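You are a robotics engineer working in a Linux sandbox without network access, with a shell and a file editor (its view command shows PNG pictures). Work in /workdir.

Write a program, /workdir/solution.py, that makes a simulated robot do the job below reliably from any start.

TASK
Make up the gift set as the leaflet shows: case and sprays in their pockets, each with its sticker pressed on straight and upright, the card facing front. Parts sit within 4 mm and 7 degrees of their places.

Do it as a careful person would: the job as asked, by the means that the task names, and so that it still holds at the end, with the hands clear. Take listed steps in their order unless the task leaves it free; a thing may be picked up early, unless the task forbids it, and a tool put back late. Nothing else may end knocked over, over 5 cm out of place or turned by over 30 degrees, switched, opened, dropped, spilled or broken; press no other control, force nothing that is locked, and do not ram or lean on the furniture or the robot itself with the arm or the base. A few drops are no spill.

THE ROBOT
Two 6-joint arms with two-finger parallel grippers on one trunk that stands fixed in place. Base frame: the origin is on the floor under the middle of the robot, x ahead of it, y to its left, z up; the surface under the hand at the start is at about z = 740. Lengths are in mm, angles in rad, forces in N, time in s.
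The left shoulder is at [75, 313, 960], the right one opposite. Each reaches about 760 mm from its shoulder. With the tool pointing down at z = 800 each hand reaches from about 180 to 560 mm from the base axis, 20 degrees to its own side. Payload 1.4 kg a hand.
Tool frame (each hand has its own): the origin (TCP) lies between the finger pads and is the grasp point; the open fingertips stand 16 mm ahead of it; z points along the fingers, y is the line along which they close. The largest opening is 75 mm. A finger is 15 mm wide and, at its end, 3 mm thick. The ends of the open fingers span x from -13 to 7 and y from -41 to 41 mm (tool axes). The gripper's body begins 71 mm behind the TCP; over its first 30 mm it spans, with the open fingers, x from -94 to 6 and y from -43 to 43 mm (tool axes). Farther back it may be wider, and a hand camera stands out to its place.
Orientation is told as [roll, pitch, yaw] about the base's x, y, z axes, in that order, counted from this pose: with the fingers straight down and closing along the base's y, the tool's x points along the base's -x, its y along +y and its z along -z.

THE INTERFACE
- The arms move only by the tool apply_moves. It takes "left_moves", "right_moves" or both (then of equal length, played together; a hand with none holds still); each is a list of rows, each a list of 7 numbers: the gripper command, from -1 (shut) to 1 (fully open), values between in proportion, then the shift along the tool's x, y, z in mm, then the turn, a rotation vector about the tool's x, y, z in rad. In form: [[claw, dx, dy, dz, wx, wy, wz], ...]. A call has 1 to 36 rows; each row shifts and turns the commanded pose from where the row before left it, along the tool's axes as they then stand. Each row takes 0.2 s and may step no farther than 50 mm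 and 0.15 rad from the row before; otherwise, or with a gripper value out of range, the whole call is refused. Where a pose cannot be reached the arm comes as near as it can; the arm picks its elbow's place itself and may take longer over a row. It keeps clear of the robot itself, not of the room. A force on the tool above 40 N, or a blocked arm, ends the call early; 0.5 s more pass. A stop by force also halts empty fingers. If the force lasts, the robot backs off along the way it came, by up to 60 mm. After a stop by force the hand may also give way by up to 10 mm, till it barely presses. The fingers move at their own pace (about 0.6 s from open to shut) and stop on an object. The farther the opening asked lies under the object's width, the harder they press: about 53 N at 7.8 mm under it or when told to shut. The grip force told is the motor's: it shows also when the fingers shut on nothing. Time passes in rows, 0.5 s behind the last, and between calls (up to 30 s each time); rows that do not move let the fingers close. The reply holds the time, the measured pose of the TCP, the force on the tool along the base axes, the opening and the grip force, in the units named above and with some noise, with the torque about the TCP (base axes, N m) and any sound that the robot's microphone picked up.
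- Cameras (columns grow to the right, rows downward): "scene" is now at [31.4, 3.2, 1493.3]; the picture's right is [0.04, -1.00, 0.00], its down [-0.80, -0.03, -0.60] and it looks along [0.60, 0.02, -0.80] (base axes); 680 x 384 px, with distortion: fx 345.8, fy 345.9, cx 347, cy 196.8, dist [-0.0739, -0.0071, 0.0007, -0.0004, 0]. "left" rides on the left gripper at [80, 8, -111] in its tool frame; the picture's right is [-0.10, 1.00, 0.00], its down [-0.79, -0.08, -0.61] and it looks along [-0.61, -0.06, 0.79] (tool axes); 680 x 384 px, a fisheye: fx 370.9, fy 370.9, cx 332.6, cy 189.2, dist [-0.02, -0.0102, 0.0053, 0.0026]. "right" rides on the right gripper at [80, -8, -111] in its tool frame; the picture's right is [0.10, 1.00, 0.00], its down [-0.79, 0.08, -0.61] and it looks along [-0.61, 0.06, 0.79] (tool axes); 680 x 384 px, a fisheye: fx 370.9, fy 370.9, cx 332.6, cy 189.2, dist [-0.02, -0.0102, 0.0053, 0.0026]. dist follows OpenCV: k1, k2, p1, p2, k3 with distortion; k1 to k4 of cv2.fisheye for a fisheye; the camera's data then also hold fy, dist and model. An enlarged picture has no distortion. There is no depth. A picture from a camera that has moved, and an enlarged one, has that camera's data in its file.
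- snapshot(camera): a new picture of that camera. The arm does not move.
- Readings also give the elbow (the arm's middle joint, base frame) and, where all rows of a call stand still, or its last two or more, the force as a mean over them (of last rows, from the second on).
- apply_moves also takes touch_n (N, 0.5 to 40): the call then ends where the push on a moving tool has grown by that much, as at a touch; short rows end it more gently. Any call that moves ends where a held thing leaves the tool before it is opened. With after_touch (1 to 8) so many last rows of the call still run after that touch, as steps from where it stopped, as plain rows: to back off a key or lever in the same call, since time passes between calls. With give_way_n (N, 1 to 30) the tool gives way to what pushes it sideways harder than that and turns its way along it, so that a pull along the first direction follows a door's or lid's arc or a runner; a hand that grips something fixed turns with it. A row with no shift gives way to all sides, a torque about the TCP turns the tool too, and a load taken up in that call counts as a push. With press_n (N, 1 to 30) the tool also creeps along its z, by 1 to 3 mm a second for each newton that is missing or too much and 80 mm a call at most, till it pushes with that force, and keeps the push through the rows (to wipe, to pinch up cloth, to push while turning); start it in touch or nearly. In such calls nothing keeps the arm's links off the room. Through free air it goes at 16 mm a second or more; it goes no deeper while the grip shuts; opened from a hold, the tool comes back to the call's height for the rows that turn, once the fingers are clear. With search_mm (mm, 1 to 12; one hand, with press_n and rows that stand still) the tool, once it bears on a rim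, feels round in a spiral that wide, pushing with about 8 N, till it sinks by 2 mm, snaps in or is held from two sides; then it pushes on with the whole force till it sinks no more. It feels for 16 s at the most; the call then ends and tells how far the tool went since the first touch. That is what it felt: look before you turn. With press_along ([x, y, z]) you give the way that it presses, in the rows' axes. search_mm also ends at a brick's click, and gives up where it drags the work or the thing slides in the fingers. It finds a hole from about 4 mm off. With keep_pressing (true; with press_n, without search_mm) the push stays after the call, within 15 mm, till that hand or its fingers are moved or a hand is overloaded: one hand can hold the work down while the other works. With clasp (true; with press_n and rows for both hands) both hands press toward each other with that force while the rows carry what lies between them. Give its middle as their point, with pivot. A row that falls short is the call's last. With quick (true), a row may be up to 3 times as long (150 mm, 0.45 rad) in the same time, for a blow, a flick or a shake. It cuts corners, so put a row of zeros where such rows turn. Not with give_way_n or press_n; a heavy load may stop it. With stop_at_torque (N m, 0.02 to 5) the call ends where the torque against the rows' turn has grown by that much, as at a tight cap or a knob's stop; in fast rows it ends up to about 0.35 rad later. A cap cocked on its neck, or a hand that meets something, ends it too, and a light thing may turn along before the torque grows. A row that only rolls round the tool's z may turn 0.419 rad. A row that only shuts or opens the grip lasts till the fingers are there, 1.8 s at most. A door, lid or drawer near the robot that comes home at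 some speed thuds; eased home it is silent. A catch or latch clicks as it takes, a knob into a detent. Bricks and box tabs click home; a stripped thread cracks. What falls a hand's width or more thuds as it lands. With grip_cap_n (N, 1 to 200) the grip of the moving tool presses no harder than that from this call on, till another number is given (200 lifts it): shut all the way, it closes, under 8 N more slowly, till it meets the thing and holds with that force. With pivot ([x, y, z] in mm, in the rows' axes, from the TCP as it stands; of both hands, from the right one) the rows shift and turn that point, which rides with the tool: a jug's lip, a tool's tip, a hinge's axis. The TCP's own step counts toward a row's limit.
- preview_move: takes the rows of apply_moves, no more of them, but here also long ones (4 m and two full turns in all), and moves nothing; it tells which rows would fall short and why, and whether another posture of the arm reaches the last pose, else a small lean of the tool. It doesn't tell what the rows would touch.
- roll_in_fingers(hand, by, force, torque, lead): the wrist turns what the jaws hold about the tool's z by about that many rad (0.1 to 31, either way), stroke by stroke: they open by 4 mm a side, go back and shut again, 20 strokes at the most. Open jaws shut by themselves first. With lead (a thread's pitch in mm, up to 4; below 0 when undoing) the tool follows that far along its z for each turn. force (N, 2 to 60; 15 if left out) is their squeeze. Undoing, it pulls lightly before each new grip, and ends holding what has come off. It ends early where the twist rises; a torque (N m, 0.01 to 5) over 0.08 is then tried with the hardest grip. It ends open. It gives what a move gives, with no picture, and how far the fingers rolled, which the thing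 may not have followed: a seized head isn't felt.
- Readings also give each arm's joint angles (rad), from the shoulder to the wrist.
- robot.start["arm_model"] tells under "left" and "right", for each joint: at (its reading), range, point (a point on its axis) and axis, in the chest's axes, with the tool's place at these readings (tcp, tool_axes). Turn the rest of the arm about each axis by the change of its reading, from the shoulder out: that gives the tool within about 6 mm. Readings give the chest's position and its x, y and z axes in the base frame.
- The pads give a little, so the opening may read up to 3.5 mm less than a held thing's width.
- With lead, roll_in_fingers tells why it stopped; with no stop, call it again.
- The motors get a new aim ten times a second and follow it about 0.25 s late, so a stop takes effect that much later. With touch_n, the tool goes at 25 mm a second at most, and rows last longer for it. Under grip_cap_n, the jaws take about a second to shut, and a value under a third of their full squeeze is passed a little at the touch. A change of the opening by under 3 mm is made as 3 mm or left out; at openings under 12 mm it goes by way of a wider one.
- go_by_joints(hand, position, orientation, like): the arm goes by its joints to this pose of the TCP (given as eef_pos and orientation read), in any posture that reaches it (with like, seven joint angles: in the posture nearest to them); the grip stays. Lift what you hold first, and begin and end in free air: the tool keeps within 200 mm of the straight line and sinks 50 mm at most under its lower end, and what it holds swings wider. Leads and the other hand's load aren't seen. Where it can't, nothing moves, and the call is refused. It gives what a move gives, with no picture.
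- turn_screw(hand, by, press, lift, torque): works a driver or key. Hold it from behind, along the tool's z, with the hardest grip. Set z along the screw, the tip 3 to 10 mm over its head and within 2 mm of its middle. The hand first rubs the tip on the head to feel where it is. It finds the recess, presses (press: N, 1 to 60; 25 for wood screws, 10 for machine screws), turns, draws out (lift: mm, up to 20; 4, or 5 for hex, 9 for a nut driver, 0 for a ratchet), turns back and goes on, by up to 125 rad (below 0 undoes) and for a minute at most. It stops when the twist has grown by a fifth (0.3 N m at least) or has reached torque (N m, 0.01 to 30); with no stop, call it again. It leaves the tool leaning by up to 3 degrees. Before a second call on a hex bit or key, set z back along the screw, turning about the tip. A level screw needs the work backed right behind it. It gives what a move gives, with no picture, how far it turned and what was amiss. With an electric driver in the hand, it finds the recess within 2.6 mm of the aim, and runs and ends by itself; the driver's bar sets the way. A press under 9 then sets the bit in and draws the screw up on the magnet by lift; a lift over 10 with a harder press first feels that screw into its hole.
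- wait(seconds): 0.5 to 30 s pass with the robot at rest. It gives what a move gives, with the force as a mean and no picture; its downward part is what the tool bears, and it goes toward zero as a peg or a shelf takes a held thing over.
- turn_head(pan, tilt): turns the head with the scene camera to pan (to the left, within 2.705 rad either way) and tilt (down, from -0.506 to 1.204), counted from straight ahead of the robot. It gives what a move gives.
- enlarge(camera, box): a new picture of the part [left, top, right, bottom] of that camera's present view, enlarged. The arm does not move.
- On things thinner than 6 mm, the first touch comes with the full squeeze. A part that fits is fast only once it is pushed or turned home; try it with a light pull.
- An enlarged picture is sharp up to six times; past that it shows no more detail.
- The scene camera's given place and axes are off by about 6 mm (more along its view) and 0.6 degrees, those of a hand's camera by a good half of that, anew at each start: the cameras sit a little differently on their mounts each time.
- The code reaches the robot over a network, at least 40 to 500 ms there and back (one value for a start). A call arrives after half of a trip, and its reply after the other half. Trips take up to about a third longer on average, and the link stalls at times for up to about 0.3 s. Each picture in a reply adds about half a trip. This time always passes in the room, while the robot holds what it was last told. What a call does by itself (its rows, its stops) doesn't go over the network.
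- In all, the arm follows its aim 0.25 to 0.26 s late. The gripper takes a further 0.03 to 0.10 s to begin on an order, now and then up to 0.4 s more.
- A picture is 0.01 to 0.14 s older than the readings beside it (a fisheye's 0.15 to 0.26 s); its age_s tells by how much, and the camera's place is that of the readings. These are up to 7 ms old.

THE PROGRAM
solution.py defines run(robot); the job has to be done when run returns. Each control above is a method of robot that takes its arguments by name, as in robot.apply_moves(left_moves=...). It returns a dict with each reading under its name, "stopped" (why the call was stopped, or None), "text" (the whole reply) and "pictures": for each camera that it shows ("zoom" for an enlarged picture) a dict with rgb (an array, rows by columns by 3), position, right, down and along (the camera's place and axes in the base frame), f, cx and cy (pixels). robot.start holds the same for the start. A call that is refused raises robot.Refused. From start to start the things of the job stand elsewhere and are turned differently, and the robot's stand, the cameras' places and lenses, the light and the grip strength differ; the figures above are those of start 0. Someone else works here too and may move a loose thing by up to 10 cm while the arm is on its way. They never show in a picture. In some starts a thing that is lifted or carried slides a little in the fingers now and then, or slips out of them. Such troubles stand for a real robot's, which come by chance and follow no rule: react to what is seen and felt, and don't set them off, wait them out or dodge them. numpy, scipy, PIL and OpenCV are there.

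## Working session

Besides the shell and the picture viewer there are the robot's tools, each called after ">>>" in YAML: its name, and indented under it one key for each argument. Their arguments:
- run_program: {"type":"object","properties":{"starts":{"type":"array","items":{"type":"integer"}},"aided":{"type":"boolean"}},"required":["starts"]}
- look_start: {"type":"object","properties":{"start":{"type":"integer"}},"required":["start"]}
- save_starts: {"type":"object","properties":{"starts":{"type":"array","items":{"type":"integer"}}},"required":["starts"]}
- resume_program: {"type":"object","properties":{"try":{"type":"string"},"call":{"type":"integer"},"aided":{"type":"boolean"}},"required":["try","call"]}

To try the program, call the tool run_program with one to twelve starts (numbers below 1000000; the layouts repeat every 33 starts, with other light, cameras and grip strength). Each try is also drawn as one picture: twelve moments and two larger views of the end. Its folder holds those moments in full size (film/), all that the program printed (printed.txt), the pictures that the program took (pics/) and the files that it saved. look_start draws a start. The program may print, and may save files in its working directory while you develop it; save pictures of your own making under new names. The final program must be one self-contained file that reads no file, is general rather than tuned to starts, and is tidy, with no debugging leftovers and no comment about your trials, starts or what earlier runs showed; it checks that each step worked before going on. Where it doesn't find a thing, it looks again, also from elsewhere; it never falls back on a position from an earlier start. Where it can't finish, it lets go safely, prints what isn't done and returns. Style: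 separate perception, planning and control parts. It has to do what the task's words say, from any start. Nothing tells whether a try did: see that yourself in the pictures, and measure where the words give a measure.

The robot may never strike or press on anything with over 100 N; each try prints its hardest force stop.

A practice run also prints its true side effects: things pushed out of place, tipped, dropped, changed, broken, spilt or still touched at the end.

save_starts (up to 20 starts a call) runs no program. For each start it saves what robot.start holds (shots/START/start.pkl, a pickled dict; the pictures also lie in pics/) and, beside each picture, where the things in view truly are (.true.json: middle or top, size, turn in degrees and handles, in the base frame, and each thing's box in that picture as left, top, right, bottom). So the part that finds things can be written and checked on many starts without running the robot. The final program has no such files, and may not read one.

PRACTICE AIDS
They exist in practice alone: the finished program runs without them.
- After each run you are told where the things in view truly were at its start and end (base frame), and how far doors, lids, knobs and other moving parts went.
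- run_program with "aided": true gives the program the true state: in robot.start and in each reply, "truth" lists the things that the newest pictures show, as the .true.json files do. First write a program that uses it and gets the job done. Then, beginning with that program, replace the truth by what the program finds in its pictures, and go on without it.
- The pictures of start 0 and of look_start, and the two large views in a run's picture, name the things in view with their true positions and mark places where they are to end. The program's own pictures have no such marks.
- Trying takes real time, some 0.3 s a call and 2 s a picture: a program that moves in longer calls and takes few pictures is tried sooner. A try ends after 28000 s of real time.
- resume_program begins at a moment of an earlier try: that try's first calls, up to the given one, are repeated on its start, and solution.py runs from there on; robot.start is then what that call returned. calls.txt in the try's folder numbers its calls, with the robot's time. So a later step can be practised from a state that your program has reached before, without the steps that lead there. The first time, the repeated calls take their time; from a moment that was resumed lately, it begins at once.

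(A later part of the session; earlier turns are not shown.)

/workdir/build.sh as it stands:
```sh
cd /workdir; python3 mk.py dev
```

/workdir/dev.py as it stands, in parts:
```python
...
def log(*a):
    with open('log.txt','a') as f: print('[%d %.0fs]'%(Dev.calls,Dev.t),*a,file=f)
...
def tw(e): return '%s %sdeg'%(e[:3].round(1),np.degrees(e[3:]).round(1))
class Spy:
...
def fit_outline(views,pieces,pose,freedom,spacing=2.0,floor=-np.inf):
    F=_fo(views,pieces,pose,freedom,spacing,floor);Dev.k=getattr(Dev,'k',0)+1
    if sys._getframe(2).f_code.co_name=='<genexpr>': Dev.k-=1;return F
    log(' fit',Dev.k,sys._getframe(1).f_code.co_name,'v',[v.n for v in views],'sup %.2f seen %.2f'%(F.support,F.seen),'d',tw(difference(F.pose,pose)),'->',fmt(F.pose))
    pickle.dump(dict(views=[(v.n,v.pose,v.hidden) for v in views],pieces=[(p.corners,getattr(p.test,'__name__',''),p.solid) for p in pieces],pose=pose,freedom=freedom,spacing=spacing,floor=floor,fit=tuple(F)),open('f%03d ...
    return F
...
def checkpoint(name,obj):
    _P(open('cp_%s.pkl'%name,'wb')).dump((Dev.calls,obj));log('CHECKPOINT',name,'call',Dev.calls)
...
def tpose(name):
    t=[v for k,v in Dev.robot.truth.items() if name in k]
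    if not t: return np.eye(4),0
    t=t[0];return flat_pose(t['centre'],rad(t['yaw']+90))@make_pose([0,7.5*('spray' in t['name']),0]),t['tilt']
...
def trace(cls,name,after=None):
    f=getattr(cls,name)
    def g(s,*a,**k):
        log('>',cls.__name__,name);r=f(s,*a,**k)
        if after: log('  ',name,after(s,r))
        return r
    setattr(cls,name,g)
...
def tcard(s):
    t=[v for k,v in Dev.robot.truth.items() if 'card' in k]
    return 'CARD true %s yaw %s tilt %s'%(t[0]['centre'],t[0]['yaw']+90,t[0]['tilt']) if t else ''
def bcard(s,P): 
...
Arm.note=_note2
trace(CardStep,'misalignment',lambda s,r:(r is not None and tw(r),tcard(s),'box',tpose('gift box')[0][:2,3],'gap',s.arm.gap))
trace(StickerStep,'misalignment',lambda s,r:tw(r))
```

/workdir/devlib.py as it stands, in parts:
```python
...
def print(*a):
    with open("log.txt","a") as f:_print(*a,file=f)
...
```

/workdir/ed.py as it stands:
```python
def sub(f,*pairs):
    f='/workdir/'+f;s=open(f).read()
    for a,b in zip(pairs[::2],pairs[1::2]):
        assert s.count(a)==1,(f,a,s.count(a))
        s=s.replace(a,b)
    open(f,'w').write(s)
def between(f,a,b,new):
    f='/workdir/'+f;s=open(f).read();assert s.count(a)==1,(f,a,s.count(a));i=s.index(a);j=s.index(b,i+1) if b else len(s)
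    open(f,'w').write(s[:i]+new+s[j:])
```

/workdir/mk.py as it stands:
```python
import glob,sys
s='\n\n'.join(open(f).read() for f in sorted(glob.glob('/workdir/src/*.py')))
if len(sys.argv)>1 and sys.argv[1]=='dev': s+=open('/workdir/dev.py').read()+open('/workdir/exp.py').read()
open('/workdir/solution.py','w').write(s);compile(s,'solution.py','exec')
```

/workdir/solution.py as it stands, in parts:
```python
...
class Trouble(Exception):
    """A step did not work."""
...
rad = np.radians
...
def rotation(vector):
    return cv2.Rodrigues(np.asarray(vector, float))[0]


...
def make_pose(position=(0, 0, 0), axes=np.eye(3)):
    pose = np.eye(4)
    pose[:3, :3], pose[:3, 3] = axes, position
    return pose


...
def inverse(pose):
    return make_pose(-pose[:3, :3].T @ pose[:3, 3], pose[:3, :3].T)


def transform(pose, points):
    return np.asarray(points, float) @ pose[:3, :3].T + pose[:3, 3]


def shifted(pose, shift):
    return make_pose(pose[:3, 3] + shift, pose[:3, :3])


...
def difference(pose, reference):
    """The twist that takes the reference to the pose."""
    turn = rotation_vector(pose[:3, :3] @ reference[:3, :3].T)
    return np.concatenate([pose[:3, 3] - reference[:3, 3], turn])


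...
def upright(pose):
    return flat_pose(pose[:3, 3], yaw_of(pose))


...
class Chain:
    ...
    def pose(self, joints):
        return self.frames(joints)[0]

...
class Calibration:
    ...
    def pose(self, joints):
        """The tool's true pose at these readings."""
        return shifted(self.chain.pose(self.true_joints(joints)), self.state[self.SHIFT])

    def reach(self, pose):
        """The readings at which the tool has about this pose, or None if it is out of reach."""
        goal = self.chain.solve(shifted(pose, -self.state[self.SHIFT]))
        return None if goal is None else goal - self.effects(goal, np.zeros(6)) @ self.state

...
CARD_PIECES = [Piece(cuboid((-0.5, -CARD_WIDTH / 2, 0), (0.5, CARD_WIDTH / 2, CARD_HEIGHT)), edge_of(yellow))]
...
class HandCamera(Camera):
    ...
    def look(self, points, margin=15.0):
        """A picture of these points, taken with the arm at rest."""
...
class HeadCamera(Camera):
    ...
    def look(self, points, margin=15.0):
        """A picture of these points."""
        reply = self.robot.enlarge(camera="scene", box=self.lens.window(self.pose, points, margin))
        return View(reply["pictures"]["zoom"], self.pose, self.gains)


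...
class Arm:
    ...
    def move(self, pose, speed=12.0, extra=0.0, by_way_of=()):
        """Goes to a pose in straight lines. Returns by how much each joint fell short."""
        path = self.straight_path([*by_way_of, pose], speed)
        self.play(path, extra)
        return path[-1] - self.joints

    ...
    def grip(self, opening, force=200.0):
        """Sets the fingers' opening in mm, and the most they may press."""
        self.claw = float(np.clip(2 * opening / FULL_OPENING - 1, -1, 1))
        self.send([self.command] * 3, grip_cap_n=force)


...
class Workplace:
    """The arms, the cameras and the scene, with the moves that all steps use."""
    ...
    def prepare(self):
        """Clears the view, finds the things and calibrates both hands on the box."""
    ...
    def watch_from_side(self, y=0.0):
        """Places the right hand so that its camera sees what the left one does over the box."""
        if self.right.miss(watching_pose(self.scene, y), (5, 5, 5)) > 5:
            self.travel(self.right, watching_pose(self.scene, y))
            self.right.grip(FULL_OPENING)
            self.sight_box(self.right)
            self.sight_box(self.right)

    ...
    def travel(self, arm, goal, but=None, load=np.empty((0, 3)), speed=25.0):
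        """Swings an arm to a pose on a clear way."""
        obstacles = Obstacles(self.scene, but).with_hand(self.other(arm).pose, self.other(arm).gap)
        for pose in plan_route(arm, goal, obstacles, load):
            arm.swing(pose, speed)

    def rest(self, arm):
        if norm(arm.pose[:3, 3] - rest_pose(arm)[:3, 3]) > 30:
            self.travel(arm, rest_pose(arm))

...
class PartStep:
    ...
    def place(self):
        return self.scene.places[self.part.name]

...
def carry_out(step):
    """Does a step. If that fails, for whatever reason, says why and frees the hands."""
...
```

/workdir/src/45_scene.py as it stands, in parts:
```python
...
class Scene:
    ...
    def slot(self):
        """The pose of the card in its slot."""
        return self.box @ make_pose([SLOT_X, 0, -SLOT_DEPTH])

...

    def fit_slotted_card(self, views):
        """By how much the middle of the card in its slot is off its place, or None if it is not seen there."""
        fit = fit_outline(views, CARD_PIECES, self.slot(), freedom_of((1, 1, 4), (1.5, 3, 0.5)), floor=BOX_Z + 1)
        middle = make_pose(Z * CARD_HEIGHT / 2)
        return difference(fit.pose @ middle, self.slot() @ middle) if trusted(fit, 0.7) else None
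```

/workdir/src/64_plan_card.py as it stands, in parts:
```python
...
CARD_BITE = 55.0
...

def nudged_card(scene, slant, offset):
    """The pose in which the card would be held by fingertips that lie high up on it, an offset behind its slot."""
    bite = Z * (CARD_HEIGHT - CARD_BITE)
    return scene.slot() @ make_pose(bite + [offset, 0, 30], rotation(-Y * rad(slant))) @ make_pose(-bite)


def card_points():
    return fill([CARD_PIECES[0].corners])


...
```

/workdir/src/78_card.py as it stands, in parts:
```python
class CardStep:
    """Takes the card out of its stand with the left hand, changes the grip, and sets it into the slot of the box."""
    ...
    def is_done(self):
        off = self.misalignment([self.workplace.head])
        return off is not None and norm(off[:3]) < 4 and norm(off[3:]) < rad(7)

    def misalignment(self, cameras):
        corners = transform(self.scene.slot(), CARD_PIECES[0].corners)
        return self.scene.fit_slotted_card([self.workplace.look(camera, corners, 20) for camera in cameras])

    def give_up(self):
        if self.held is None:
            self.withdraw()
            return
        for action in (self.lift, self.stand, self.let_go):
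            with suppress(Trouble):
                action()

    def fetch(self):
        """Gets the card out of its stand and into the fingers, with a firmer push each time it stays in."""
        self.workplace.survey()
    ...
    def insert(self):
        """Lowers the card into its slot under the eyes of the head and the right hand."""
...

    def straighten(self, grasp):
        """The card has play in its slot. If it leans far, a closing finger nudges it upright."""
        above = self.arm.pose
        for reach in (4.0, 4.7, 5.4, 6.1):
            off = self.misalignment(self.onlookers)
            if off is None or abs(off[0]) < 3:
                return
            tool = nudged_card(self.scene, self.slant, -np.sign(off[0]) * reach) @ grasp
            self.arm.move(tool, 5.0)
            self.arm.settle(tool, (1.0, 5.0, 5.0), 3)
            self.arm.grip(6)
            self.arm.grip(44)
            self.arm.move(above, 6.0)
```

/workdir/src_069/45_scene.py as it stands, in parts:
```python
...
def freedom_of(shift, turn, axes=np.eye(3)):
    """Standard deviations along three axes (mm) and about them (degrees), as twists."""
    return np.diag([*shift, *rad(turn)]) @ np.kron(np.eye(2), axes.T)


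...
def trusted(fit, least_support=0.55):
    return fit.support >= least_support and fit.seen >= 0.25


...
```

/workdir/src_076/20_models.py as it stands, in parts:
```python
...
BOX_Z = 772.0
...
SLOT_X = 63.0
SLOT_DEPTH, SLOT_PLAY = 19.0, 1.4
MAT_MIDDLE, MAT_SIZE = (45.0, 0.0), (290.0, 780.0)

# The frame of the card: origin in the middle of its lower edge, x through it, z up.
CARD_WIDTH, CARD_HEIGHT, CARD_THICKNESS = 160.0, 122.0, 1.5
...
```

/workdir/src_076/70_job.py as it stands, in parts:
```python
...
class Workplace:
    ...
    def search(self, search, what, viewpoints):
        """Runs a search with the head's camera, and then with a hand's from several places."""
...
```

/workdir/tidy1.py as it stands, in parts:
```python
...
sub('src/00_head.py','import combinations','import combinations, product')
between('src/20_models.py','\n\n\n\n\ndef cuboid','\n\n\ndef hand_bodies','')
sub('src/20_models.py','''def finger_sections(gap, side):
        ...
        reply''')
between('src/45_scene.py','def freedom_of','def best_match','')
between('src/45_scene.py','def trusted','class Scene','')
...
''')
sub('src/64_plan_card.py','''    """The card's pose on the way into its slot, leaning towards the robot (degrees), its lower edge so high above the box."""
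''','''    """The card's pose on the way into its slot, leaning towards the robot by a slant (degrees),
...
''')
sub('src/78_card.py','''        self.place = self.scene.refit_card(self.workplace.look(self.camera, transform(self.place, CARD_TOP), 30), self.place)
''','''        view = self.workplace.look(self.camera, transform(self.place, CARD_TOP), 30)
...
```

```bash
cd /workdir; for d in runs/077_*; do echo $d $(grep 'look_at_load CARD' $d/log.txt | tail -1 | sed 's/.*slant/slant/'); grep -E "   misalignment|TROUBLE" $d/log.txt | sed "s/misalignment//;s/'//g;s/array//;s/CARD true//" | cut -c1-150; done; grep straighten -A3 runs/077_start{36,48}/moves.txt | cut -c20-170 | head -40
```

```text
runs/077_start15 slant 3 el 0.80 tip in card [ 3.6 44.7 70.7]
[113 174s]     ([-2.5  1.1 -0.7] [ 0.2 -2.8  0.2]deg,  [561.0, 6.0, 814.0] yaw 0.0 tilt 2, box, ([500.,   5.]), gap, 43.8)
[115 181s]     ([-3.1  1.  -0.6] [-0.  -2.6  0.4]deg,  [561.0, 6.0, 814.0] yaw 0.0 tilt 2, box, ([500.,   5.]), gap, 43.8)
runs/077_start3505 slant 0 el 1.01 tip in card [-1.3 45.6 69.1]
[95 176s]     ([-4.  -0.1 -0.6] [ 0.  -4.3 -0.3]deg,  [559.0, 5.0, 814.0] yaw 0.0 tilt 4, box, ([500.,   5.]), gap, 44.2)
[103 188s]     ([ 3.4 -0.1 -1.3] [-0.2  3.7 -0.3]deg,  [566.0, 5.0, 814.0] yaw 0.0 tilt 4, box, ([500.,   5.]), gap, 44.4)
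[110 199s]     ([-2.8 -0.1 -0.8] [ 0.1 -3.  -0.3]deg,  [560.0, 5.0, 814.0] yaw 0.0 tilt 3, box, ([500.,   5.]), gap, 43.5)
[112 206s]     ([-4.  -0.1  0.3] [-0. -3.  0.]deg,  [560.0, 5.0, 814.0] yaw 0.0 tilt 3, box, ([500.,   5.]), gap, 43.5)
runs/077_start36 slant 1 el 0.99 tip in card [-2.7 44.2 68.5]
[100 169s]     ([-3.3  0.  -0.4] [-0.  -2.7 -0.2]deg,  [560.0, 5.0, 814.0] yaw 0.0 tilt 2, box, ([499.,   5.]), gap, 43.8)
[106 179s]     ([ 3.5 -0.1 -0.5] [-0.2  4.5 -0.2]deg,  [567.0, 5.0, 814.0] yaw 0.0 tilt 5, box, ([499.,   5.]), gap, 43.8)
[112 188s]     ([-3.3  0.1 -0.5] [-0.1 -2.6 -0.2]deg,  [560.0, 5.0, 814.0] yaw 0.0 tilt 2, box, ([499.,   5.]), gap, 43.8)
[118 198s]     ([ 3.3 -0.  -0.6] [-0.2  4.2 -0.2]deg,  [567.0, 5.0, 814.0] yaw 0.0 tilt 4, box, ([499.,   5.]), gap, 44.5)
[126 216s]     ([-5.   0.1  0.7] [-0.  -3.7  0.1]deg,  [559.0, 5.0, 814.0] yaw 0.0 tilt 3, box, ([499.,   5.]), gap, 43.8)
runs/077_start3644 slant 0 el 1.01 tip in card [-0.7 44.8 67.5]
[99 152s]     ([ 1.1 -0.2 -1.5] [-0.1 -0.1 -0.1]deg,  [564.0, 55.0, 814.0] yaw 0.0 tilt 0, box, ([500.,  55.]), gap, 44.0)
[102 160s]     ([ 0.  -0.3 -0.3] [-0.  -0.1  0.2]deg,  [564.0, 55.0, 814.0] yaw 0.0 tilt 0, box, ([500.,  55.]), gap, 44.0)
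runs/077_start39 slant 2 el 0.82 tip in card [ 2.7 39.9 70.9]
[98 158s] TROUBLE the card does not go into its slot
[117 180s]     ([-2.3  0.2 -1.5] [-0.1 -1.3 -0.2]deg,  [561.0, -45.0, 814.0] yaw 0.0 tilt 1, box, ([500., -45.]), gap, 44.4)
[119 188s]     ([-2.6  0.2 -0.6] [-0.  -1.8  0.2]deg,  [561.0, -45.0, 814.0] yaw 0.0 tilt 1, box, ([500., -45.]), gap, 44.4)
runs/077_start43 slant 0 el 1.01 tip in card [ 0.2 45.5 67.5]
[91 152s]     ([ 3.7 -0.7 -1.2] [-0.2  4.7 -0.1]deg,  [567.0, 54.0, 814.0] yaw 0.0 tilt 5, box, ([500.,  55.]), gap, 43.6)
[97 161s]     ([-3.  -0.7 -0.4] [ 0.1 -3.  -0.2]deg,  [560.0, 54.0, 814.0] yaw 0.0 tilt 3, box, ([500.,  55.]), gap, 44.2)
[106 174s]     ([ 4.5 -0.7 -2.2] [-0.1  4.5 -0.1]deg,  [567.0, 54.0, 814.0] yaw 0.0 tilt 5, box, ([500.,  55.]), gap, 44.2)
[112 184s]     ([-1.4 -0.6 -2.6] [-0.1 -1.8 -0.1]deg,  [561.0, 54.0, 814.0] yaw 0.0 tilt 2, box, ([500.,  55.]), gap, 43.6)
[115 192s]     ([-3.1 -0.8 -0.4] [-0.  -2.   0.2]deg,  [561.0, 54.0, 814.0] yaw 0.0 tilt 2, box, ([500.,  55.]), gap, 43.6)
runs/077_start44 slant 2 el 0.95 tip in card [-1.2 45.9 68.4]
[101 149s]     ([-3.2  1.1 -0.8] [ 0.1 -3.3  0.1]deg,  [560.0, 6.0, 814.0] yaw 0.0 tilt 3, box, ([500.,   5.]), gap, 44.2)
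[110 161s]     ([ 2.3  1.1 -1.5] [-0.1  2.6 -0.2]deg,  [565.0, 6.0, 814.0] yaw 0.0 tilt 3, box, ([500.,   5.]), gap, 43.6)
[112 168s]     ([ 1.6  1.  -0.1] [-0.   2.1  0.1]deg,  [565.0, 6.0, 814.0] yaw 0.0 tilt 3, box, ([500.,   5.]), gap, 43.6)
runs/077_start45 slant 2 el 0.93 tip in card [ 0.1 48.6 68.9]
[100 156s]     ([-2.3  0.7 -0.5] [-0.1 -2.   0.1]deg,  [561.0, 6.0, 814.0] yaw 0.0 tilt 2, box, ([500.,   5.]), gap, 44.1)
[102 163s]     ([-2.6  0.7 -0.6] [ 0.  -1.8  0.4]deg,  [561.0, 6.0, 814.0] yaw 0.0 tilt 2, box, ([500.,   5.]), gap, 44.1)
runs/077_start48 slant 4 el 0.81 tip in card [ 3.3 44.8 67.6]
[96 150s]     ([-3.7 -0.2 -0.8] [ 0.  -5.  -0.3]deg,  [559.0, 5.0, 814.0] yaw 0.0 tilt 5, box, ([501.,   5.]), gap, 44.5)
[105 162s]     ([-3.7 -0.2 -0.8] [-0.  -5.1 -0.3]deg,  [559.0, 5.0, 814.0] yaw 0.0 tilt 5, box, ([501.,   5.]), gap, 43.7)
[112 171s]     ([-3.6 -0.2 -0.9] [ 0.  -5.  -0.3]deg,  [559.0, 5.0, 814.0] yaw 0.0 tilt 5, box, ([501.,   5.]), gap, 44.5)
[118 179s]     ([-3.6 -0.2 -1. ] [-0.  -5.  -0.3]deg,  [559.0, 5.0, 814.0] yaw 0.0 tilt 5, box, ([501.,   5.]), gap, 43.7)
[126 195s]     ([-4.3 -0.2 -0.8] [ 0.  -4.6  0. ]deg,  [559.0, 5.0, 814.0] yaw 0.0 tilt 5, box, ([501.,   5.]), gap, 43.6)
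runs/077_start49 slant 1 el 0.92 tip in card [-1.6 43.4 68.2]
[89 162s] TROUBLE the card does not go into its slot
[106 188s]     ([ 3.6 -0.1 -0.4] [-0.3  4.5 -0.2]deg,  [567.0, -45.0, 814.0] yaw 0.0 tilt 5, box, ([500., -46.]), gap, 44.5)
[112 198s]     ([-2.  -0.1 -1.6] [-0.1 -2.1 -0.2]deg,  [561.0, -45.0, 814.0] yaw 0.0 tilt 2, box, ([500., -46.]), gap, 44.0)
[114 206s]     ([-2.8 -0.1 -0.7] [-0.  -2.2  0.1]deg,  [561.0, -45.0, 814.0] yaw 0.0 tilt 2, box, ([500., -46.]), gap, 44.0)
ves.txt:101 l straighten to [564.3  58.6 863.2] len 31.6 err [ 0.7 -0.   1.8] [ 0.1 -0.  -0.2]deg F [-5.7 -0.6  1.8] gap 43.8
ves.txt:104 l straighten to [553.7  58.8 893. ] len 30.5 err [-1.8 -0.8 -3.8] [ 0.1  0.7 -0. ]deg F [10.8 -1.4 -1. ] gap 43.8
ves.txt:107 l straighten to [555.6  58.7 863.2] len 26.2 err [-0.8  0.4  1. ] [-0.  -0.1 -0.2]deg F [-0.7 -0.3  2.5] gap 43.8
ves.txt:110 l straighten to [553.7  58.8 893. ] len 29.7 err [ 0.1 -0.4 -2.1] [-0.   0.4  0.1]deg F [-3.7  0.5 -2.5] gap 43.8
ves.txt:113 l straighten to [565.7  58.6 863.2] len 30.1 err [-0.1  0.9  1.4] [-0.  -0.1 -0.1]deg F [-3.5 -1.  -0.2] gap 43.8
ves.txt:116 l straighten to [553.7  58.8 893. ] len 31.2 err [-1.9 -0.6 -3.3] [ 0.1  0.6 -0.2]deg F [ 1.9  0.5 -1. ] gap 44.5
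ves.txt:119 l straighten to [554.2  58.7 863.2] len 26.6 err [-1.1 -0.7  0.3] [-0.   0.5  0.1]deg F [-4.2  0.4  1.3] gap 44.5
ves.txt-120 l settle to [554.2  58.7 863.2] len 1.3 err [-1.2 -0.7  0.7] [-0.   0.2 -0.3]deg F [-2.  -0.6  0.9] gap 44.5
ves.txt-121 l settle to [554.2  58.7 863.2] len 1.6 err [ 0.3 -1.  -0.2] [-0.1 -0.2 -0.1]deg F [ 6.7 -0.6 -1.3] gap 44.5
ves.txt:124 l straighten to [553.7  58.8 893. ] len 30.2 err [ 0.3 -0.2 -2.1] [0.2 0.8 0. ]deg F [-5.9  0.8 -2. ] gap 43.8

ves.txt:97 l straighten to [565.5  61.5 862.4] len 30.8 err [-1.3  1.3  2.2] [-0.1  0.3  0.1]deg F [-4.3 -0.8  0.9] gap 44.5
ves.txt-98 l settle to [565.5  61.5 862.4] len 2.9 err [1.6 0.  2. ] [ 0.1 -0.4  0. ]deg F [-3.3  0.4  0.8] gap 44.5
ves.txt-99 l settle to [565.5  61.5 862.4] len 2.6 err [-2.6  0.3 -2.3] [-0.1  0.3 -0. ]deg F [-4.6  0.4 -1.2] gap 44.5
ves.txt-100 l settle to [565.5  61.5 862.4] len 3.4 err [ 2.  -0.   4.2] [ 0.1 -0.5  0. ]deg F [0.8 0.2 1. ] gap 44.5
ves.txt:103 l straighten to [555.   61.4 891.4] len 30.7 err [-1.2 -1.1 -7.8] [ 0.1  0.5 -0.2]deg F [ 1.2  0.4 -2.3] gap 43.7
ves.txt:106 l straighten to [566.2  61.5 862.4] len 24.6 err [2.  0.9 2.3] [-0.1 -0.2  0.2]deg F [ 6.1 -0.3 -0.7] gap 43.7
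ves.txt-107 l settle to [566.2  61.5 862.4] len 3.2 err [ 0.4 -0.1 -0. ] [ 0.  -0.1 -0.2]deg F [ 2.7 -0.1 -1.3] gap 43.7
ves.txt:110 l straighten to [555.   61.4 891.4] len 30.6 err [ 0.3 -1.  -5.4] [ 0.1 -0.  -0.1]deg F [-5.6  1.4 -3.1] gap 44.5
ves.txt:113 l straighten to [566.9  61.5 862.4] len 26.3 err [-0.4  0.7  2.7] [0.1 0.6 0.1]deg F [ 5.8 -0.2 -0.1] gap 44.5
ves.txt:116 l straighten to [555.   61.4 891.4] len 29.1 err [ -5.2  -0.1 -13.9] [0.4 2.  0. ]deg F [-4.7  0.9 -3.5] gap 43.7
ves.txt:119 l straighten to [567.6  61.5 862.4] len 23.4 err [ 1.5  0.6 -0.9] [ 0.1 -0.4 -0.2]deg F [10.8 -0.4 -1.7] gap 43.7
ves.txt-120 l settle to [567.6  61.5 862.4] len 1.9 err [0.7 0.4 3.4] [-0.2 -0.6  0.1]deg F [ 0.9 -0.1 -1.1] gap 43.7
ves.txt:123 l straighten to [555.   61.4 891.4] len 28.8 err [-1.2 -0.9 -4.1] [-0.  -0.2 -0.1]deg F [ 3.8 -0.4 -1. ] gap 43.6
```

```bash
cd /workdir; cat > /tmp/e.py <<'E'
import sys;sys.path.insert(0,'/workdir')
from ed import *
between('src/45_scene.py','    def fit_slotted_card(self, views):',None,'''    def card_lean(self, views):
        """By how many degrees the card leans away from the robot in its slot, or None if it is not seen in there."""
        fit = fit_outline(views, CARD_PIECES, self.slot(), freedom_of((1, 1, 4), (1.5, 3, 0.5)), floor=BOX_Z + 1)
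        off = difference(fit.pose, self.slot())
        if trusted(fit, 0.7) and off[2] < 3.5 and np.all(np.abs(off) < [4, 4, 6, *rad([3, 7, 3])]):
            return float(np.degrees(off[4]))
        return None
''')
between('src/64_plan_card.py','def nudged_card(','def card_points','''def nudging_pose(scene, lean, slant, grasp):
    """The tool's pose with its fingers around the top of the card that leans in its slot (degrees).
    They are slanted more than in the grasp, which leaves the arm some reach."""
    middle = scene.slot() @ make_pose([2 + 95 * np.tan(rad(lean)), 0, CARD_HEIGHT - 22])
    return middle @ make_pose([0, 0, 0], rotation(-Y * rad(slant + 12))) @ shifted(grasp, -Z * (CARD_HEIGHT - CARD_BITE))


''')
between('src/78_card.py','        off = self.misalignment([self.workplace.head])','    def give_up','''        with suppress(Trouble):
            return abs(self.lean([self.workplace.head])) < CARD_LEAN
        return False

''')
between('src/78_card.py','    def straighten(self, grasp):',None,'''    def lean(self, cameras):
        corners = transform(self.scene.slot(), CARD_PIECES[0].corners)
        lean = self.scene.card_lean([self.workplace.look(camera, corners, 20) for camera in cameras])
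        if lean is None:
            raise Trouble("the card is not seen in its slot")
        return lean

    def straighten(self, grasp):
        """The card has so much play in its slot that it may lean too far. Then a finger eases it upright."""
        for _ in range(4):
            lean = self.lean(self.onlookers)
            if abs(lean) < CARD_LEAN - 1:
                return
            tool, way = nudging_pose(self.scene, lean, self.slant, grasp), -np.sign(lean)
            self.arm.move(tool, 5.0)
            self.arm.grip(22)
            for _ in range(8):
                tool[0, 3] = self.arm.pose[0, 3] + way * (1.0 + 1.5 * abs(lean))
                self.arm.move(tool, 1.5)
                lean = self.lean(self.onlookers)
                if way * lean > -0.3:
                    break
            self.arm.grip(44)
            self.arm.move(shifted(tool, [-8, 0, 32]), 6.0)
''')
sub('src/20_models.py','SLOT_DEPTH, SLOT_PLAY = 19.0, 1.4\n','SLOT_DEPTH, SLOT_PLAY = 19.0, 1.4\n# The lean in its slot (degrees) at which the middle of the card comes to be 4 mm off its place.\nCARD_LEAN = 4.2\n')
sub('dev.py',"trace(CardStep,'misalignment',lambda s,r:(r is not None and tw(r),tcard(s),'box',tpose('gift box')[0][:2,3],'gap',s.arm.gap))","trace(CardStep,'lean',lambda s,r:'%.1f %s box %s gap %s x %.1f el %.2f'%(r,tcard(s),tpose('gift box')[0][0,3],s.arm.gap,(inverse(s.scene.slot())@s.arm.pose)[0,3],s.arm.joints[2]))")
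E
python3 /tmp/e.py; grep -n "def shifted" -A4 src/10*; grep -n "def make_pose" -A4 src/10*; sed -n 1,32p src/78_card.py
cat > exp_card.py <<'E'
def run(robot):
    robot=Spy(robot);W=Workplace(robot);W.prepare();S=CardStep(W);checkpoint('card',W)
    carry_out(S);log('END',tcard(S))
    # stress: tip the card over to each side and straighten again
    g=S.regrip.grasp
    for way in (1,-1):
        W.watch_from_side();l=S.lean(S.onlookers);T=nudging_pose(W.scene,l,S.slant,g)
        W.travel(S.arm,shifted(T,[-8,0,40]));S.arm.grip(44);S.arm.move(T,5.0);S.arm.grip(22)
        for k in range(6):
            T[0,3]=S.arm.pose[0,3]+way*(1+1.5*abs(4.8*way-l));S.arm.move(T,3.0);l=S.lean(S.onlookers)
            if way*l>3.8: break
        S.arm.grip(44);S.arm.move(shifted(T,[-8,0,32]),6.0);log('TIPPED',way)
        S.straighten(g);log('STRAIGHT')
    W.rest(S.arm);log('END',S.is_done(),tcard(S))
E
cp exp_card.py exp.py; python3 mk.py && python3 lint.py solution.py; sh build.sh
```

```text
49:def shifted(pose, shift):
50-    return make_pose(pose[:3, 3] + shift, pose[:3, :3])
51-
52-
53-def displaced(pose, twist):
24:def make_pose(position=(0, 0, 0), axes=np.eye(3)):
25-    pose = np.eye(4)
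26-    pose[:3, :3], pose[:3, 3] = axes, position
27-    return pose
28-
class CardStep:
    """Takes the card out of its stand with the left hand, changes the grip, and sets it into the slot of the box."""

    def __init__(self, workplace):
        self.workplace, self.scene, self.arm = workplace, workplace.scene, workplace.left
        self.camera = workplace.cameras[self.arm]
        self.onlookers = [workplace.head, workplace.cameras[workplace.right]]
        self.aim = "the card in its slot"
        self.regrip = self.place = self.held = None
        self.reserve = self.tilt = self.slant = 0

    def do(self):
        attempt(self.fetch, self.withdraw, 4)
        attempt(self.change_grip, self.lift, 2)
        attempt(self.insert, self.lift, 5)
        grasp = inverse(self.held)
        self.let_go()
        self.scene.card = self.scene.slot()
        self.straighten(grasp)
        self.workplace.rest(self.arm)
        if not self.is_done():
            raise Trouble("the card does not sit in its slot")

    def is_done(self):
        with suppress(Trouble):
            return abs(self.lean([self.workplace.head])) < CARD_LEAN
        return False

    def give_up(self):
        if self.held is None:
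            self.withdraw()
            return
attrs stored never read {'__doc__'}
top unused {'run'}
undefined? pick_cost {'obstacles', 'openings', 'arm'}
undefined? cost {'scene', 'arm', 'grasp'}
undefined? seam {'view', 'self'}
long lines [1369]
trailing ws []
3+ blanks []
no 2 blanks []
2287 lines
```

```bash
cd /workdir; python3 - <<'E'
from ed import *
sub('src/64_plan_card.py','''    middle = scene.slot() @ make_pose([2 + 95 * np.tan(rad(lean)), 0, CARD_HEIGHT - 22])
    return middle @ make_pose([0, 0, 0], rotation(-Y * rad(slant + 12))) @ shifted(grasp, -Z * (CARD_HEIGHT - CARD_BITE))
''','''    tips = make_pose([2 + 95 * np.tan(rad(lean)), 0, CARD_HEIGHT - 22], rotation(-Y * rad(slant + 12)))
    return scene.slot() @ tips @ shifted(grasp, -Z * (CARD_HEIGHT - CARD_BITE))
''')
E
sh build.sh
```

```text
(no output)
```

>>> run_program:
  starts: [48,15,39,43,36,49]
  aided: true

```text
start 48: the program ran to its end; ended at 249 s after 166 calls; force stops 0; side effects: none; picture: runs/078_start48/film.png
truly, at the start (base frame, mm): yellow mask case middle [490.0, 192.0, 759.0], turned -88.0 degrees; pink pocket spray middle [499.0, 347.0, 765.0], turned -95.0 degrees; blue pocket spray middle [496.0, 269.0, 765.0], turned -86.0 degrees; navy sticker middle [556.0, -260.0, 814.0], turned -90.0 degrees; green sticker middle [543.0, -320.0, 814.0], turned -90.0 degrees; orange sticker middle [543.0, -200.0, 814.0], turned -90.0 degrees; yellow greeting card middle [628.0, 290.0, 811.0], turned -90.0 degrees; pen pot middle [-15.0, 630.0, 799.0], turned 180.0 degrees; sticker peel block middle [572.0, -260.0, 781.0], turned -90.0 degrees
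truly, at the end (base frame, mm): yellow mask case middle [490.0, 192.0, 759.0], turned -88.0 degrees; pink pocket spray middle [499.0, 347.0, 765.0], turned -95.0 degrees; blue pocket spray middle [496.0, 269.0, 765.0], turned -86.0 degrees; navy sticker middle [556.0, -260.0, 814.0], turned -90.0 degrees; green sticker middle [543.0, -320.0, 814.0], turned -90.0 degrees; orange sticker middle [543.0, -200.0, 814.0], turned -90.0 degrees; yellow greeting card middle [563.0, 5.0, 814.0], turned -90.0 degrees; sticker peel block middle [572.0, -260.0, 781.0], turned -90.0 degrees; gift box middle [500.0, 5.0, 760.0], turned -90.0 degrees; gift set board middle [545.0, 5.0, 753.0], turned -90.0 degrees; pen pot middle [-15.0, 630.0, 799.0], turned 180.0 degrees; gift set leaflet middle [821.0, 3.0, 873.0], turned -93.0 degrees

start 15: the program ran to its end; ended at 263 s after 185 calls; force stops 0; side effects: none; picture: runs/078_start15/film.png
truly, at the start (base frame, mm): yellow mask case middle [490.0, 192.0, 759.0], turned -88.0 degrees; pink pocket spray middle [499.0, 347.0, 765.0], turned -95.0 degrees; blue pocket spray middle [496.0, 269.0, 765.0], turned -86.0 degrees; navy sticker middle [556.0, -260.0, 814.0], turned -90.0 degrees; green sticker middle [543.0, -320.0, 814.0], turned -90.0 degrees; orange sticker middle [543.0, -200.0, 814.0], turned -90.0 degrees; yellow greeting card middle [628.0, 290.0, 811.0], turned -90.0 degrees; pen pot middle [-15.0, 630.0, 799.0], turned 180.0 degrees; sticker peel block middle [572.0, -260.0, 781.0], turned -90.0 degrees; marker pen middle [-70.0, 760.0, 759.0], turned -172.0 degrees
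truly, at the end (base frame, mm): yellow mask case middle [490.0, 192.0, 759.0], turned -88.0 degrees; pink pocket spray middle [499.0, 347.0, 765.0], turned -95.0 degrees; blue pocket spray middle [496.0, 269.0, 765.0], turned -86.0 degrees; navy sticker middle [556.0, -260.0, 814.0], turned -90.0 degrees; green sticker middle [543.0, -320.0, 814.0], turned -90.0 degrees; orange sticker middle [543.0, -200.0, 814.0], turned -90.0 degrees; yellow greeting card middle [564.0, 4.0, 814.0], turned -90.0 degrees; sticker peel block middle [572.0, -260.0, 781.0], turned -90.0 degrees; gift box middle [501.0, 5.0, 760.0], turned -90.0 degrees; gift set board middle [545.0, 5.0, 753.0], turned -90.0 degrees; pen pot middle [-15.0, 630.0, 799.0], turned 180.0 degrees; gift set leaflet middle [821.0, 3.0, 873.0], turned -93.0 degrees

start 39: the program ran to its end; ended at 261 s after 179 calls; force stops 0; side effects: none; picture: runs/078_start39/film.png
truly, at the start (base frame, mm): yellow mask case middle [490.0, 142.0, 759.0], turned -88.0 degrees; pink pocket spray middle [499.0, 297.0, 765.0], turned -95.0 degrees; blue pocket spray middle [496.0, 219.0, 765.0], turned -86.0 degrees; navy sticker middle [556.0, -310.0, 814.0], turned -90.0 degrees; green sticker middle [543.0, -370.0, 814.0], turned -90.0 degrees; orange sticker middle [543.0, -250.0, 814.0], turned -90.0 degrees; yellow greeting card middle [628.0, 240.0, 811.0], turned -90.0 degrees; pen pot middle [-15.0, 580.0, 799.0], turned 180.0 degrees; sticker peel block middle [572.0, -310.0, 781.0], turned -90.0 degrees
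truly, at the end (base frame, mm): yellow mask case middle [490.0, 142.0, 759.0], turned -88.0 degrees; pink pocket spray middle [499.0, 297.0, 765.0], turned -95.0 degrees; blue pocket spray middle [496.0, 219.0, 765.0], turned -86.0 degrees; navy sticker middle [556.0, -310.0, 814.0], turned -90.0 degrees; green sticker middle [543.0, -370.0, 814.0], turned -90.0 degrees; orange sticker middle [543.0, -250.0, 814.0], turned -90.0 degrees; yellow greeting card middle [565.0, -45.0, 814.0], turned -90.0 degrees; sticker peel block middle [572.0, -310.0, 781.0], turned -90.0 degrees; gift box middle [500.0, -45.0, 760.0], turned -90.0 degrees; gift set board middle [545.0, -45.0, 753.0], turned -90.0 degrees; pen pot middle [-15.0, 580.0, 799.0], turned 180.0 degrees; gift set leaflet middle [827.0, -71.0, 873.0], turned -88.0 degrees; marker pen middle [-70.0, 710.0, 759.0], turned -172.0 degrees

start 43: the program ran to its end; ended at 254 s after 159 calls; force stops 0; side effects: none; picture: runs/078_start43/film.png
truly, at the start (base frame, mm): yellow mask case middle [490.0, 242.0, 759.0], turned -88.0 degrees; pink pocket spray middle [470.0, 401.0, 765.0], turned 97.0 degrees; blue pocket spray middle [496.0, 319.0, 765.0], turned -86.0 degrees; navy sticker middle [556.0, -210.0, 814.0], turned -90.0 degrees; green sticker middle [543.0, -270.0, 814.0], turned -90.0 degrees; orange sticker middle [543.0, -150.0, 814.0], turned -90.0 degrees; yellow greeting card middle [627.0, 340.0, 811.0], turned -90.0 degrees; gift box middle [500.0, 55.0, 760.0], turned -90.0 degrees; sticker peel block middle [572.0, -210.0, 781.0], turned -90.0 degrees; gift set board middle [545.0, 55.0, 753.0], turned -90.0 degrees
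truly, at the end (base frame, mm): yellow mask case middle [490.0, 242.0, 759.0], turned -88.0 degrees; pink pocket spray middle [470.0, 401.0, 765.0], turned 97.0 degrees; blue pocket spray middle [496.0, 319.0, 765.0], turned -86.0 degrees; navy sticker middle [556.0, -210.0, 814.0], turned -90.0 degrees; green sticker middle [543.0, -270.0, 814.0], turned -90.0 degrees; orange sticker middle [543.0, -150.0, 814.0], turned -90.0 degrees; yellow greeting card middle [563.0, 55.0, 814.0], turned -90.0 degrees; sticker peel block middle [572.0, -210.0, 781.0], turned -90.0 degrees; gift box middle [500.0, 55.0, 760.0], turned -90.0 degrees; gift set board middle [545.0, 55.0, 753.0], turned -90.0 degrees; pen pot middle [-15.0, 680.0, 799.0], turned 180.0 degrees; gift set leaflet middle [811.0, 48.0, 873.0], turned -88.0 degrees

start 36: the program ran to its end; ended at 273 s after 165 calls; force stops 0; side effects: none; picture: runs/078_start36/film.png
truly, at the start (base frame, mm): yellow mask case middle [490.0, 192.0, 759.0], turned -88.0 degrees; pink pocket spray middle [499.0, 347.0, 765.0], turned -95.0 degrees; blue pocket spray middle [496.0, 269.0, 765.0], turned -86.0 degrees; navy sticker middle [556.0, -260.0, 814.0], turned -90.0 degrees; green sticker middle [543.0, -320.0, 814.0], turned -90.0 degrees; orange sticker middle [543.0, -200.0, 814.0], turned -90.0 degrees; yellow greeting card middle [628.0, 290.0, 811.0], turned -90.0 degrees; pen pot middle [-15.0, 630.0, 799.0], turned 180.0 degrees; sticker peel block middle [572.0, -260.0, 781.0], turned -90.0 degrees
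truly, at the end (base frame, mm): yellow mask case middle [490.0, 192.0, 759.0], turned -88.0 degrees; pink pocket spray middle [499.0, 347.0, 765.0], turned -95.0 degrees; blue pocket spray middle [496.0, 269.0, 765.0], turned -86.0 degrees; navy sticker middle [556.0, -260.0, 814.0], turned -90.0 degrees; green sticker middle [543.0, -320.0, 814.0], turned -90.0 degrees; orange sticker middle [543.0, -200.0, 814.0], turned -90.0 degrees; yellow greeting card middle [563.0, 5.0, 814.0], turned -90.0 degrees; sticker peel block middle [572.0, -260.0, 781.0], turned -90.0 degrees; gift box middle [499.0, 5.0, 760.0], turned -90.0 degrees; gift set board middle [545.0, 5.0, 753.0], turned -90.0 degrees; pen pot middle [-15.0, 630.0, 799.0], turned 180.0 degrees; gift set leaflet middle [820.0, 50.0, 873.0], turned -88.0 degrees

start 49: the program ran to its end; ended at 274 s after 153 calls; force stops 0; side effects: none; picture: runs/078_start49/film.png
truly, at the start (base frame, mm): yellow mask case middle [490.0, 142.0, 759.0], turned -88.0 degrees; pink pocket spray middle [499.0, 297.0, 765.0], turned -95.0 degrees; blue pocket spray middle [496.0, 219.0, 765.0], turned -86.0 degrees; navy sticker middle [556.0, -310.0, 814.0], turned -90.0 degrees; green sticker middle [543.0, -370.0, 814.0], turned -90.0 degrees; orange sticker middle [543.0, -250.0, 814.0], turned -90.0 degrees; yellow greeting card middle [628.0, 240.0, 811.0], turned -90.0 degrees; pen pot middle [-15.0, 580.0, 799.0], turned 180.0 degrees; sticker peel block middle [572.0, -310.0, 781.0], turned -90.0 degrees
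truly, at the end (base frame, mm): yellow mask case middle [490.0, 142.0, 759.0], turned -88.0 degrees; pink pocket spray middle [499.0, 297.0, 765.0], turned -95.0 degrees; blue pocket spray middle [496.0, 219.0, 765.0], turned -86.0 degrees; navy sticker middle [556.0, -310.0, 814.0], turned -90.0 degrees; green sticker middle [543.0, -370.0, 814.0], turned -90.0 degrees; orange sticker middle [543.0, -250.0, 814.0], turned -90.0 degrees; yellow greeting card middle [565.0, -45.0, 814.0], turned -90.0 degrees; sticker peel block middle [572.0, -310.0, 781.0], turned -90.0 degrees; gift box middle [500.0, -45.0, 760.0], turned -90.0 degrees; gift set board middle [545.0, -45.0, 753.0], turned -90.0 degrees; pen pot middle [-15.0, 580.0, 799.0], turned 180.0 degrees; gift set leaflet middle [809.0, -15.0, 873.0], turned -90.0 degrees
```

```bash
cd /workdir; cat > leans.sh <<'E'
for d in runs/$1_*; do echo $d $(grep 'look_at_load CARD' $d/log.txt | tail -1 | sed 's/.*slant/slant/'); grep -E "   lean|TROUBLE|TIPPED|STRAIGHT|END" $d/log.txt | python3 -c "
import sys,re
o=[]
for l in sys.stdin:
    m=re.search(r'lean (\S+) CARD true \[(\d+).*gap (\d+).* x (\S+) el (\S+)',l)
    o.append(('|%s(%s)|'%(m[1],m[2]) if int(m[3])>30 else '%s@%s'%(m[1],m[4])+('e'+m[5] if float(m[5])<.8 else '')) if m else '\n  '+l.split(']',1)[1].strip()[:60])
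print(' ',*o)"; done
E
sh leans.sh 078
```

```text
runs/078_start15 slant 4 el 0.82 tip in card [ 3.9 44.6 66.2]
  
  TROUBLE the card does not go into its slot |-4.6(560)| -2.8@3.3 0.6@9.0 |-0.3(564)| |-0.2(564)| 
  END CARD true [564.0, 4.0, 814.0] yaw 0.0 tilt 0 |-0.3(564)| 0.1@7.5 3.9@13.4 
  TIPPED 1 |4.5(568)| 2.5@-2.6 -0.0@-8.0 |-0.1(563)| 
  STRAIGHT |-0.0(563)| -0.2@-8.0 -4.3@-16.2 
  TIPPED -1 |-4.3(560)| -3.4@1.8 0.4@7.9 |-0.3(564)| 
  STRAIGHT |-0.2(564)| 
  END True CARD true [564.0, 4.0, 814.0] yaw 0.0 tilt 0
runs/078_start36 slant 1 el 0.95 tip in card [-1.6 45.3 68.3]
  |-0.1(562)| |-0.6(562)| 
  END CARD true [562.0, 5.0, 814.0] yaw 0.0 tilt 0 |-0.3(562)| 2.1@6.0 4.0@9.6 
  TIPPED 1 |4.1(567)| 3.9@-2.5 -0.5@-9.5 |-0.5(562)| 
  STRAIGHT |-0.5(562)| -0.6@-6.7 -1.9@-14.4 -5.1@-20.3 
  TIPPED -1 |-5.0(558)| -2.5@-0.7 -0.0@3.7 |0.0(563)| 
  STRAIGHT |-0.4(563)| 
  END True CARD true [563.0, 5.0, 814.0] yaw 0.0 tilt 0
runs/078_start39 slant 2 el 0.89 tip in card [ 2. 38.2 74.4]
  
  TROUBLE the card does not go into its slot |-1.2(561)| |-1.6(561)| 
  END CARD true [561.0, -46.0, 814.0] yaw 0.0 tilt 1 |-1.2(561)| 3.4@11.8 3.5@14.7 3.4@16.2 4.2@17.7 
  TIPPED 1 |-0.7(562)| 
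  STRAIGHT |-0.7(562)| -0.8@-4.2 -2.3@-11.5 -4.5@-15.9 
  TIPPED -1 |-4.8(559)| -4.0@3.0 1.1@11.0 |1.2(565)| 
  STRAIGHT |1.0(565)| 
  END True CARD true [565.0, -45.0, 814.0] yaw 0.0 tilt 1
runs/078_start43 slant 0 el 1.00 tip in card [-0.1 46. 66.6]
  |-0.4(563)| |-0.4(563)| 
  END CARD true [563.0, 55.0, 814.0] yaw 0.0 tilt 0 |-0.7(563)| 0.0@5.3 4.8@13.3 
  TIPPED 1 |4.8(567)| 4.4@-0.1 0.0@-7.1 |0.0(562)| 
  STRAIGHT |0.0(562)| -0.2@-9.5 -4.7@-18.1 
  TIPPED -1 |-4.7(559)| -3.4@1.0 0.7@7.0 |-0.2(563)| 
  STRAIGHT |-0.3(563)| 
  END True CARD true [563.0, 55.0, 814.0] yaw 0.0 tilt 0
runs/078_start48 slant 4 el 0.78 tip in card [ 4.3 43.9 68.1]
  |-3.7(559)| -2.7@1.6 0.0@5.5 |-0.1(563)| |-0.2(563)| 
  END CARD true [563.0, 5.0, 814.0] yaw 0.0 tilt 0 |-0.1(563)| 3.4@11.0 4.7@13.5 
  TIPPED 1 |4.6(567)| 3.4@-2.2 -0.0@-8.3 |-0.2(562)| 
  STRAIGHT |-0.2(562)| -0.1@-9.5 -5.1@-17.7 
  TIPPED -1 |-5.4(558)| -3.4@0.8 0.2@6.8 |0.0(563)| 
  STRAIGHT |-0.2(563)| 
  END True CARD true [563.0, 5.0, 814.0] yaw 0.0 tilt 0
runs/078_start49 slant 1 el 0.93 tip in card [-0.9 43.8 68.1]
  |-0.8(562)| |-1.0(562)| 
  END CARD true [562.0, -45.0, 814.0] yaw 0.0 tilt 1 |-0.8(562)| 0.7@6.4 4.6@12.3 
  TIPPED 1 |4.6(568)| 4.0@-1.7 -0.2@-8.7 |-0.2(563)| 
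  STRAIGHT |-0.2(563)| -0.2@-8.3 -3.8@-16.9 
  TIPPED -1 |-3.8(560)| 0.8@4.1 |0.9(565)| 
  STRAIGHT |0.8(565)| 
  END True CARD true [565.0, -45.0, 814.0] yaw 0.0 tilt 1
```

```bash
cd /workdir; grep -n -A14 "400 715s. TROUBLE" runs/076_start3680/log.txt | cut -c1-170; grep -n "def sight_box" -A16 src/45_scene*; grep -n "def find_box" -A26 src/45_scene*; grep -n "def fit_landmark" -A22 src/40_cam*
```

```text
233:[400 715s] TROUBLE the card does not go into its slot
234-[400 715s] > CardStep lift
235-[401 718s] > CardStep insert
236-[402 718s]  fit 112 fit_landmark v [144] sup 0.56 seen 0.81 d [ 0.3 -0.4 -0.1] [ 0.  0. -0.]deg -> [506.1   5.4 771.9] rpy[0.  0.  0.2]
237-[404 718s]  fit 113 find_box v [146] sup 0.16 seen 1.00 d [-1.9 -3.7  1.5] [-0.  -0.4  0.1]deg -> [706.1 292.3 773.5] rpy[-0.  -0.4  0.1]
238-[404 718s] TROUBLE the gift box is no longer where it was
239-[404 718s] > CardStep lift
240-[405 724s] > CardStep insert
241-[406 724s]  fit 114 fit_landmark v [147] sup 0.72 seen 0.81 d [ 0.3 -0.3 -0.1] [ 0.  0. -0.]deg -> [506.1   5.4 771.9] rpy[0.  0.  0.2]
242-[407 726s] > CardStep look_at_load
243-[409 726s]  fit 115 look_at_load v [148, 149] sup 0.95 seen 0.71 d [0.1 0.1 1. ] [ 0.  -0.1 -0. ]deg -> [567.5   7.6 801.5] rpy[ 0.7 -0.6  0.9]
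244-[409 726s]    look_at_load CARD true [563.0, 6.0, 863.0] yaw 1.0 tilt 1 bel [561.    6.  862.5] [ 0.7 -0.6  0.9] slant 1 el 0.93 tip in card [ 0.7 46.2 70.2]
245-[410 728s] > CardStep look_at_load
246-[412 728s]  fit 116 look_at_load v [150, 151] sup 0.87 seen 0.73 d [-0.1 -0.3 -0.6] [-0.  -0.   0.1]deg -> [567.1   8.4 781.7] rpy[ 0.8 -0.5  0.9]
247-[412 728s]    look_at_load CARD true [562.0, 7.0, 843.0] yaw 1.0 tilt 1 bel [560.8   6.8 842.7] [ 0.8 -0.5  0.9] slant 1 el 0.97 tip in card [ 0.9 46.4 70.8]
103:    def sight_box(self, camera, view, *in_the_way):
104-        """Sets a hand's calibration right by the box in one of its pictures."""
105-        hidden = list(view.hidden)
106-        for body in [*in_the_way, *(self.outline(part) for part in PARTS if part.name in self.places)]:
107-            view.hide(body)
108-        found = camera.fit_landmark(view, BOX_PIECES, self.box)
109-        if found:
110-            camera.balance(view, self.box)
111-        view.hidden = hidden
112-        return found
113-
114-    def hide_card(self, view):
115-        if self.card is not None:
116-            view.hide(transform(self.card, cuboid((-10, -CARD_WIDTH / 2, 0), (10, CARD_WIDTH / 2, CARD_HEIGHT))))
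117-
118-    def over_box(self, pose):
119-        return self.covers((0, 0), BOX_SIZE, pose[:3, 3], 25)
73:    def find_box(self):
74-        """Finds the box with the head's camera, and sets that camera right by it."""
75-        wide = self.head.look(WORK_AREA, 0)
76-        guess, contrast = best_match(wide, lambda colours: np.log(colours[..., 2] + 10), BOX_Z,
77-                                     (150, 228), (210, 290), np.arange(-40, 41, 5))
78-        view = self.head.look(transform(guess, BOX_PIECES[0].corners), 25)
79-        self.hide_card(view)
80-        fit = fit_outline([view], BOX_PIECES, guess, freedom_of((8, 8, 8), (0.7, 0.7, 3)))
81-        if contrast < 0.25 or not trusted(fit, 0.7):
82-            return False
83-        seated = [part for part in PARTS if self.is_seated(part)]
84-        before, self.box = self.box, flat_pose([*fit.pose[:2, 3], BOX_Z], yaw_of(fit.pose))
85-        for part in seated:
86-            self.places[part.name] = self.box @ inverse(before) @ self.places[part.name]
87-        view.pose = self.head.pose = self.box @ inverse(fit.pose) @ self.head.pose
88-        self.head.balance(view, self.box)
89-        return True
90-
91-    def align_head(self):
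92-        """Sets the head's camera right by the box, which is taken to be where it was."""
93-        view = self.head.look(self.box_outline(), 25)
94-        self.hide_card(view)
95-        for part in PARTS:
96-            if part.name in self.places:
97-                view.hide(self.outline(part))
98-        fit = fit_outline([view], BOX_PIECES, self.box, freedom_of((2, 2, 0.3), (0.05, 0.05, 0.7)))
99-        if trusted(fit, 0.7):
98:    def fit_landmark(self, view, pieces, pose, floor=-np.inf):
99-        """Corrects the arm's calibration by a thing whose pose is known. Returns whether it could."""
100-        arm, origin = self.arm, pose[:3, 3]
101-        freedom = np.linalg.cholesky(arm.calibration.doubt(arm.joints, origin)).T * 1.3
102-        fit = fit_outline([view], pieces, pose, freedom, floor=floor)
103-        if fit.support < 0.6 or fit.seen < 0.2:
104-            return False
105-        arm.calibration.correct(arm.joints, origin, -difference(fit.pose, pose), fit.covariance)
106-        view.pose = self.pose
107-        return True
108-
109-
110-class HeadCamera(Camera):
111-    """The camera on the head."""
112-
113-    def __init__(self, robot):
114-        self.robot = robot
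115-        self.lens = Lens(robot.start["pictures"]["scene"])
116-        self.pose = picture_pose(robot.start["pictures"]["scene"])
117-
118-    def turn(self, pan, tilt):
119-        self.robot.turn_head(pan=pan, tilt=tilt)
120-        self.robot.wait(seconds=0.5)
```

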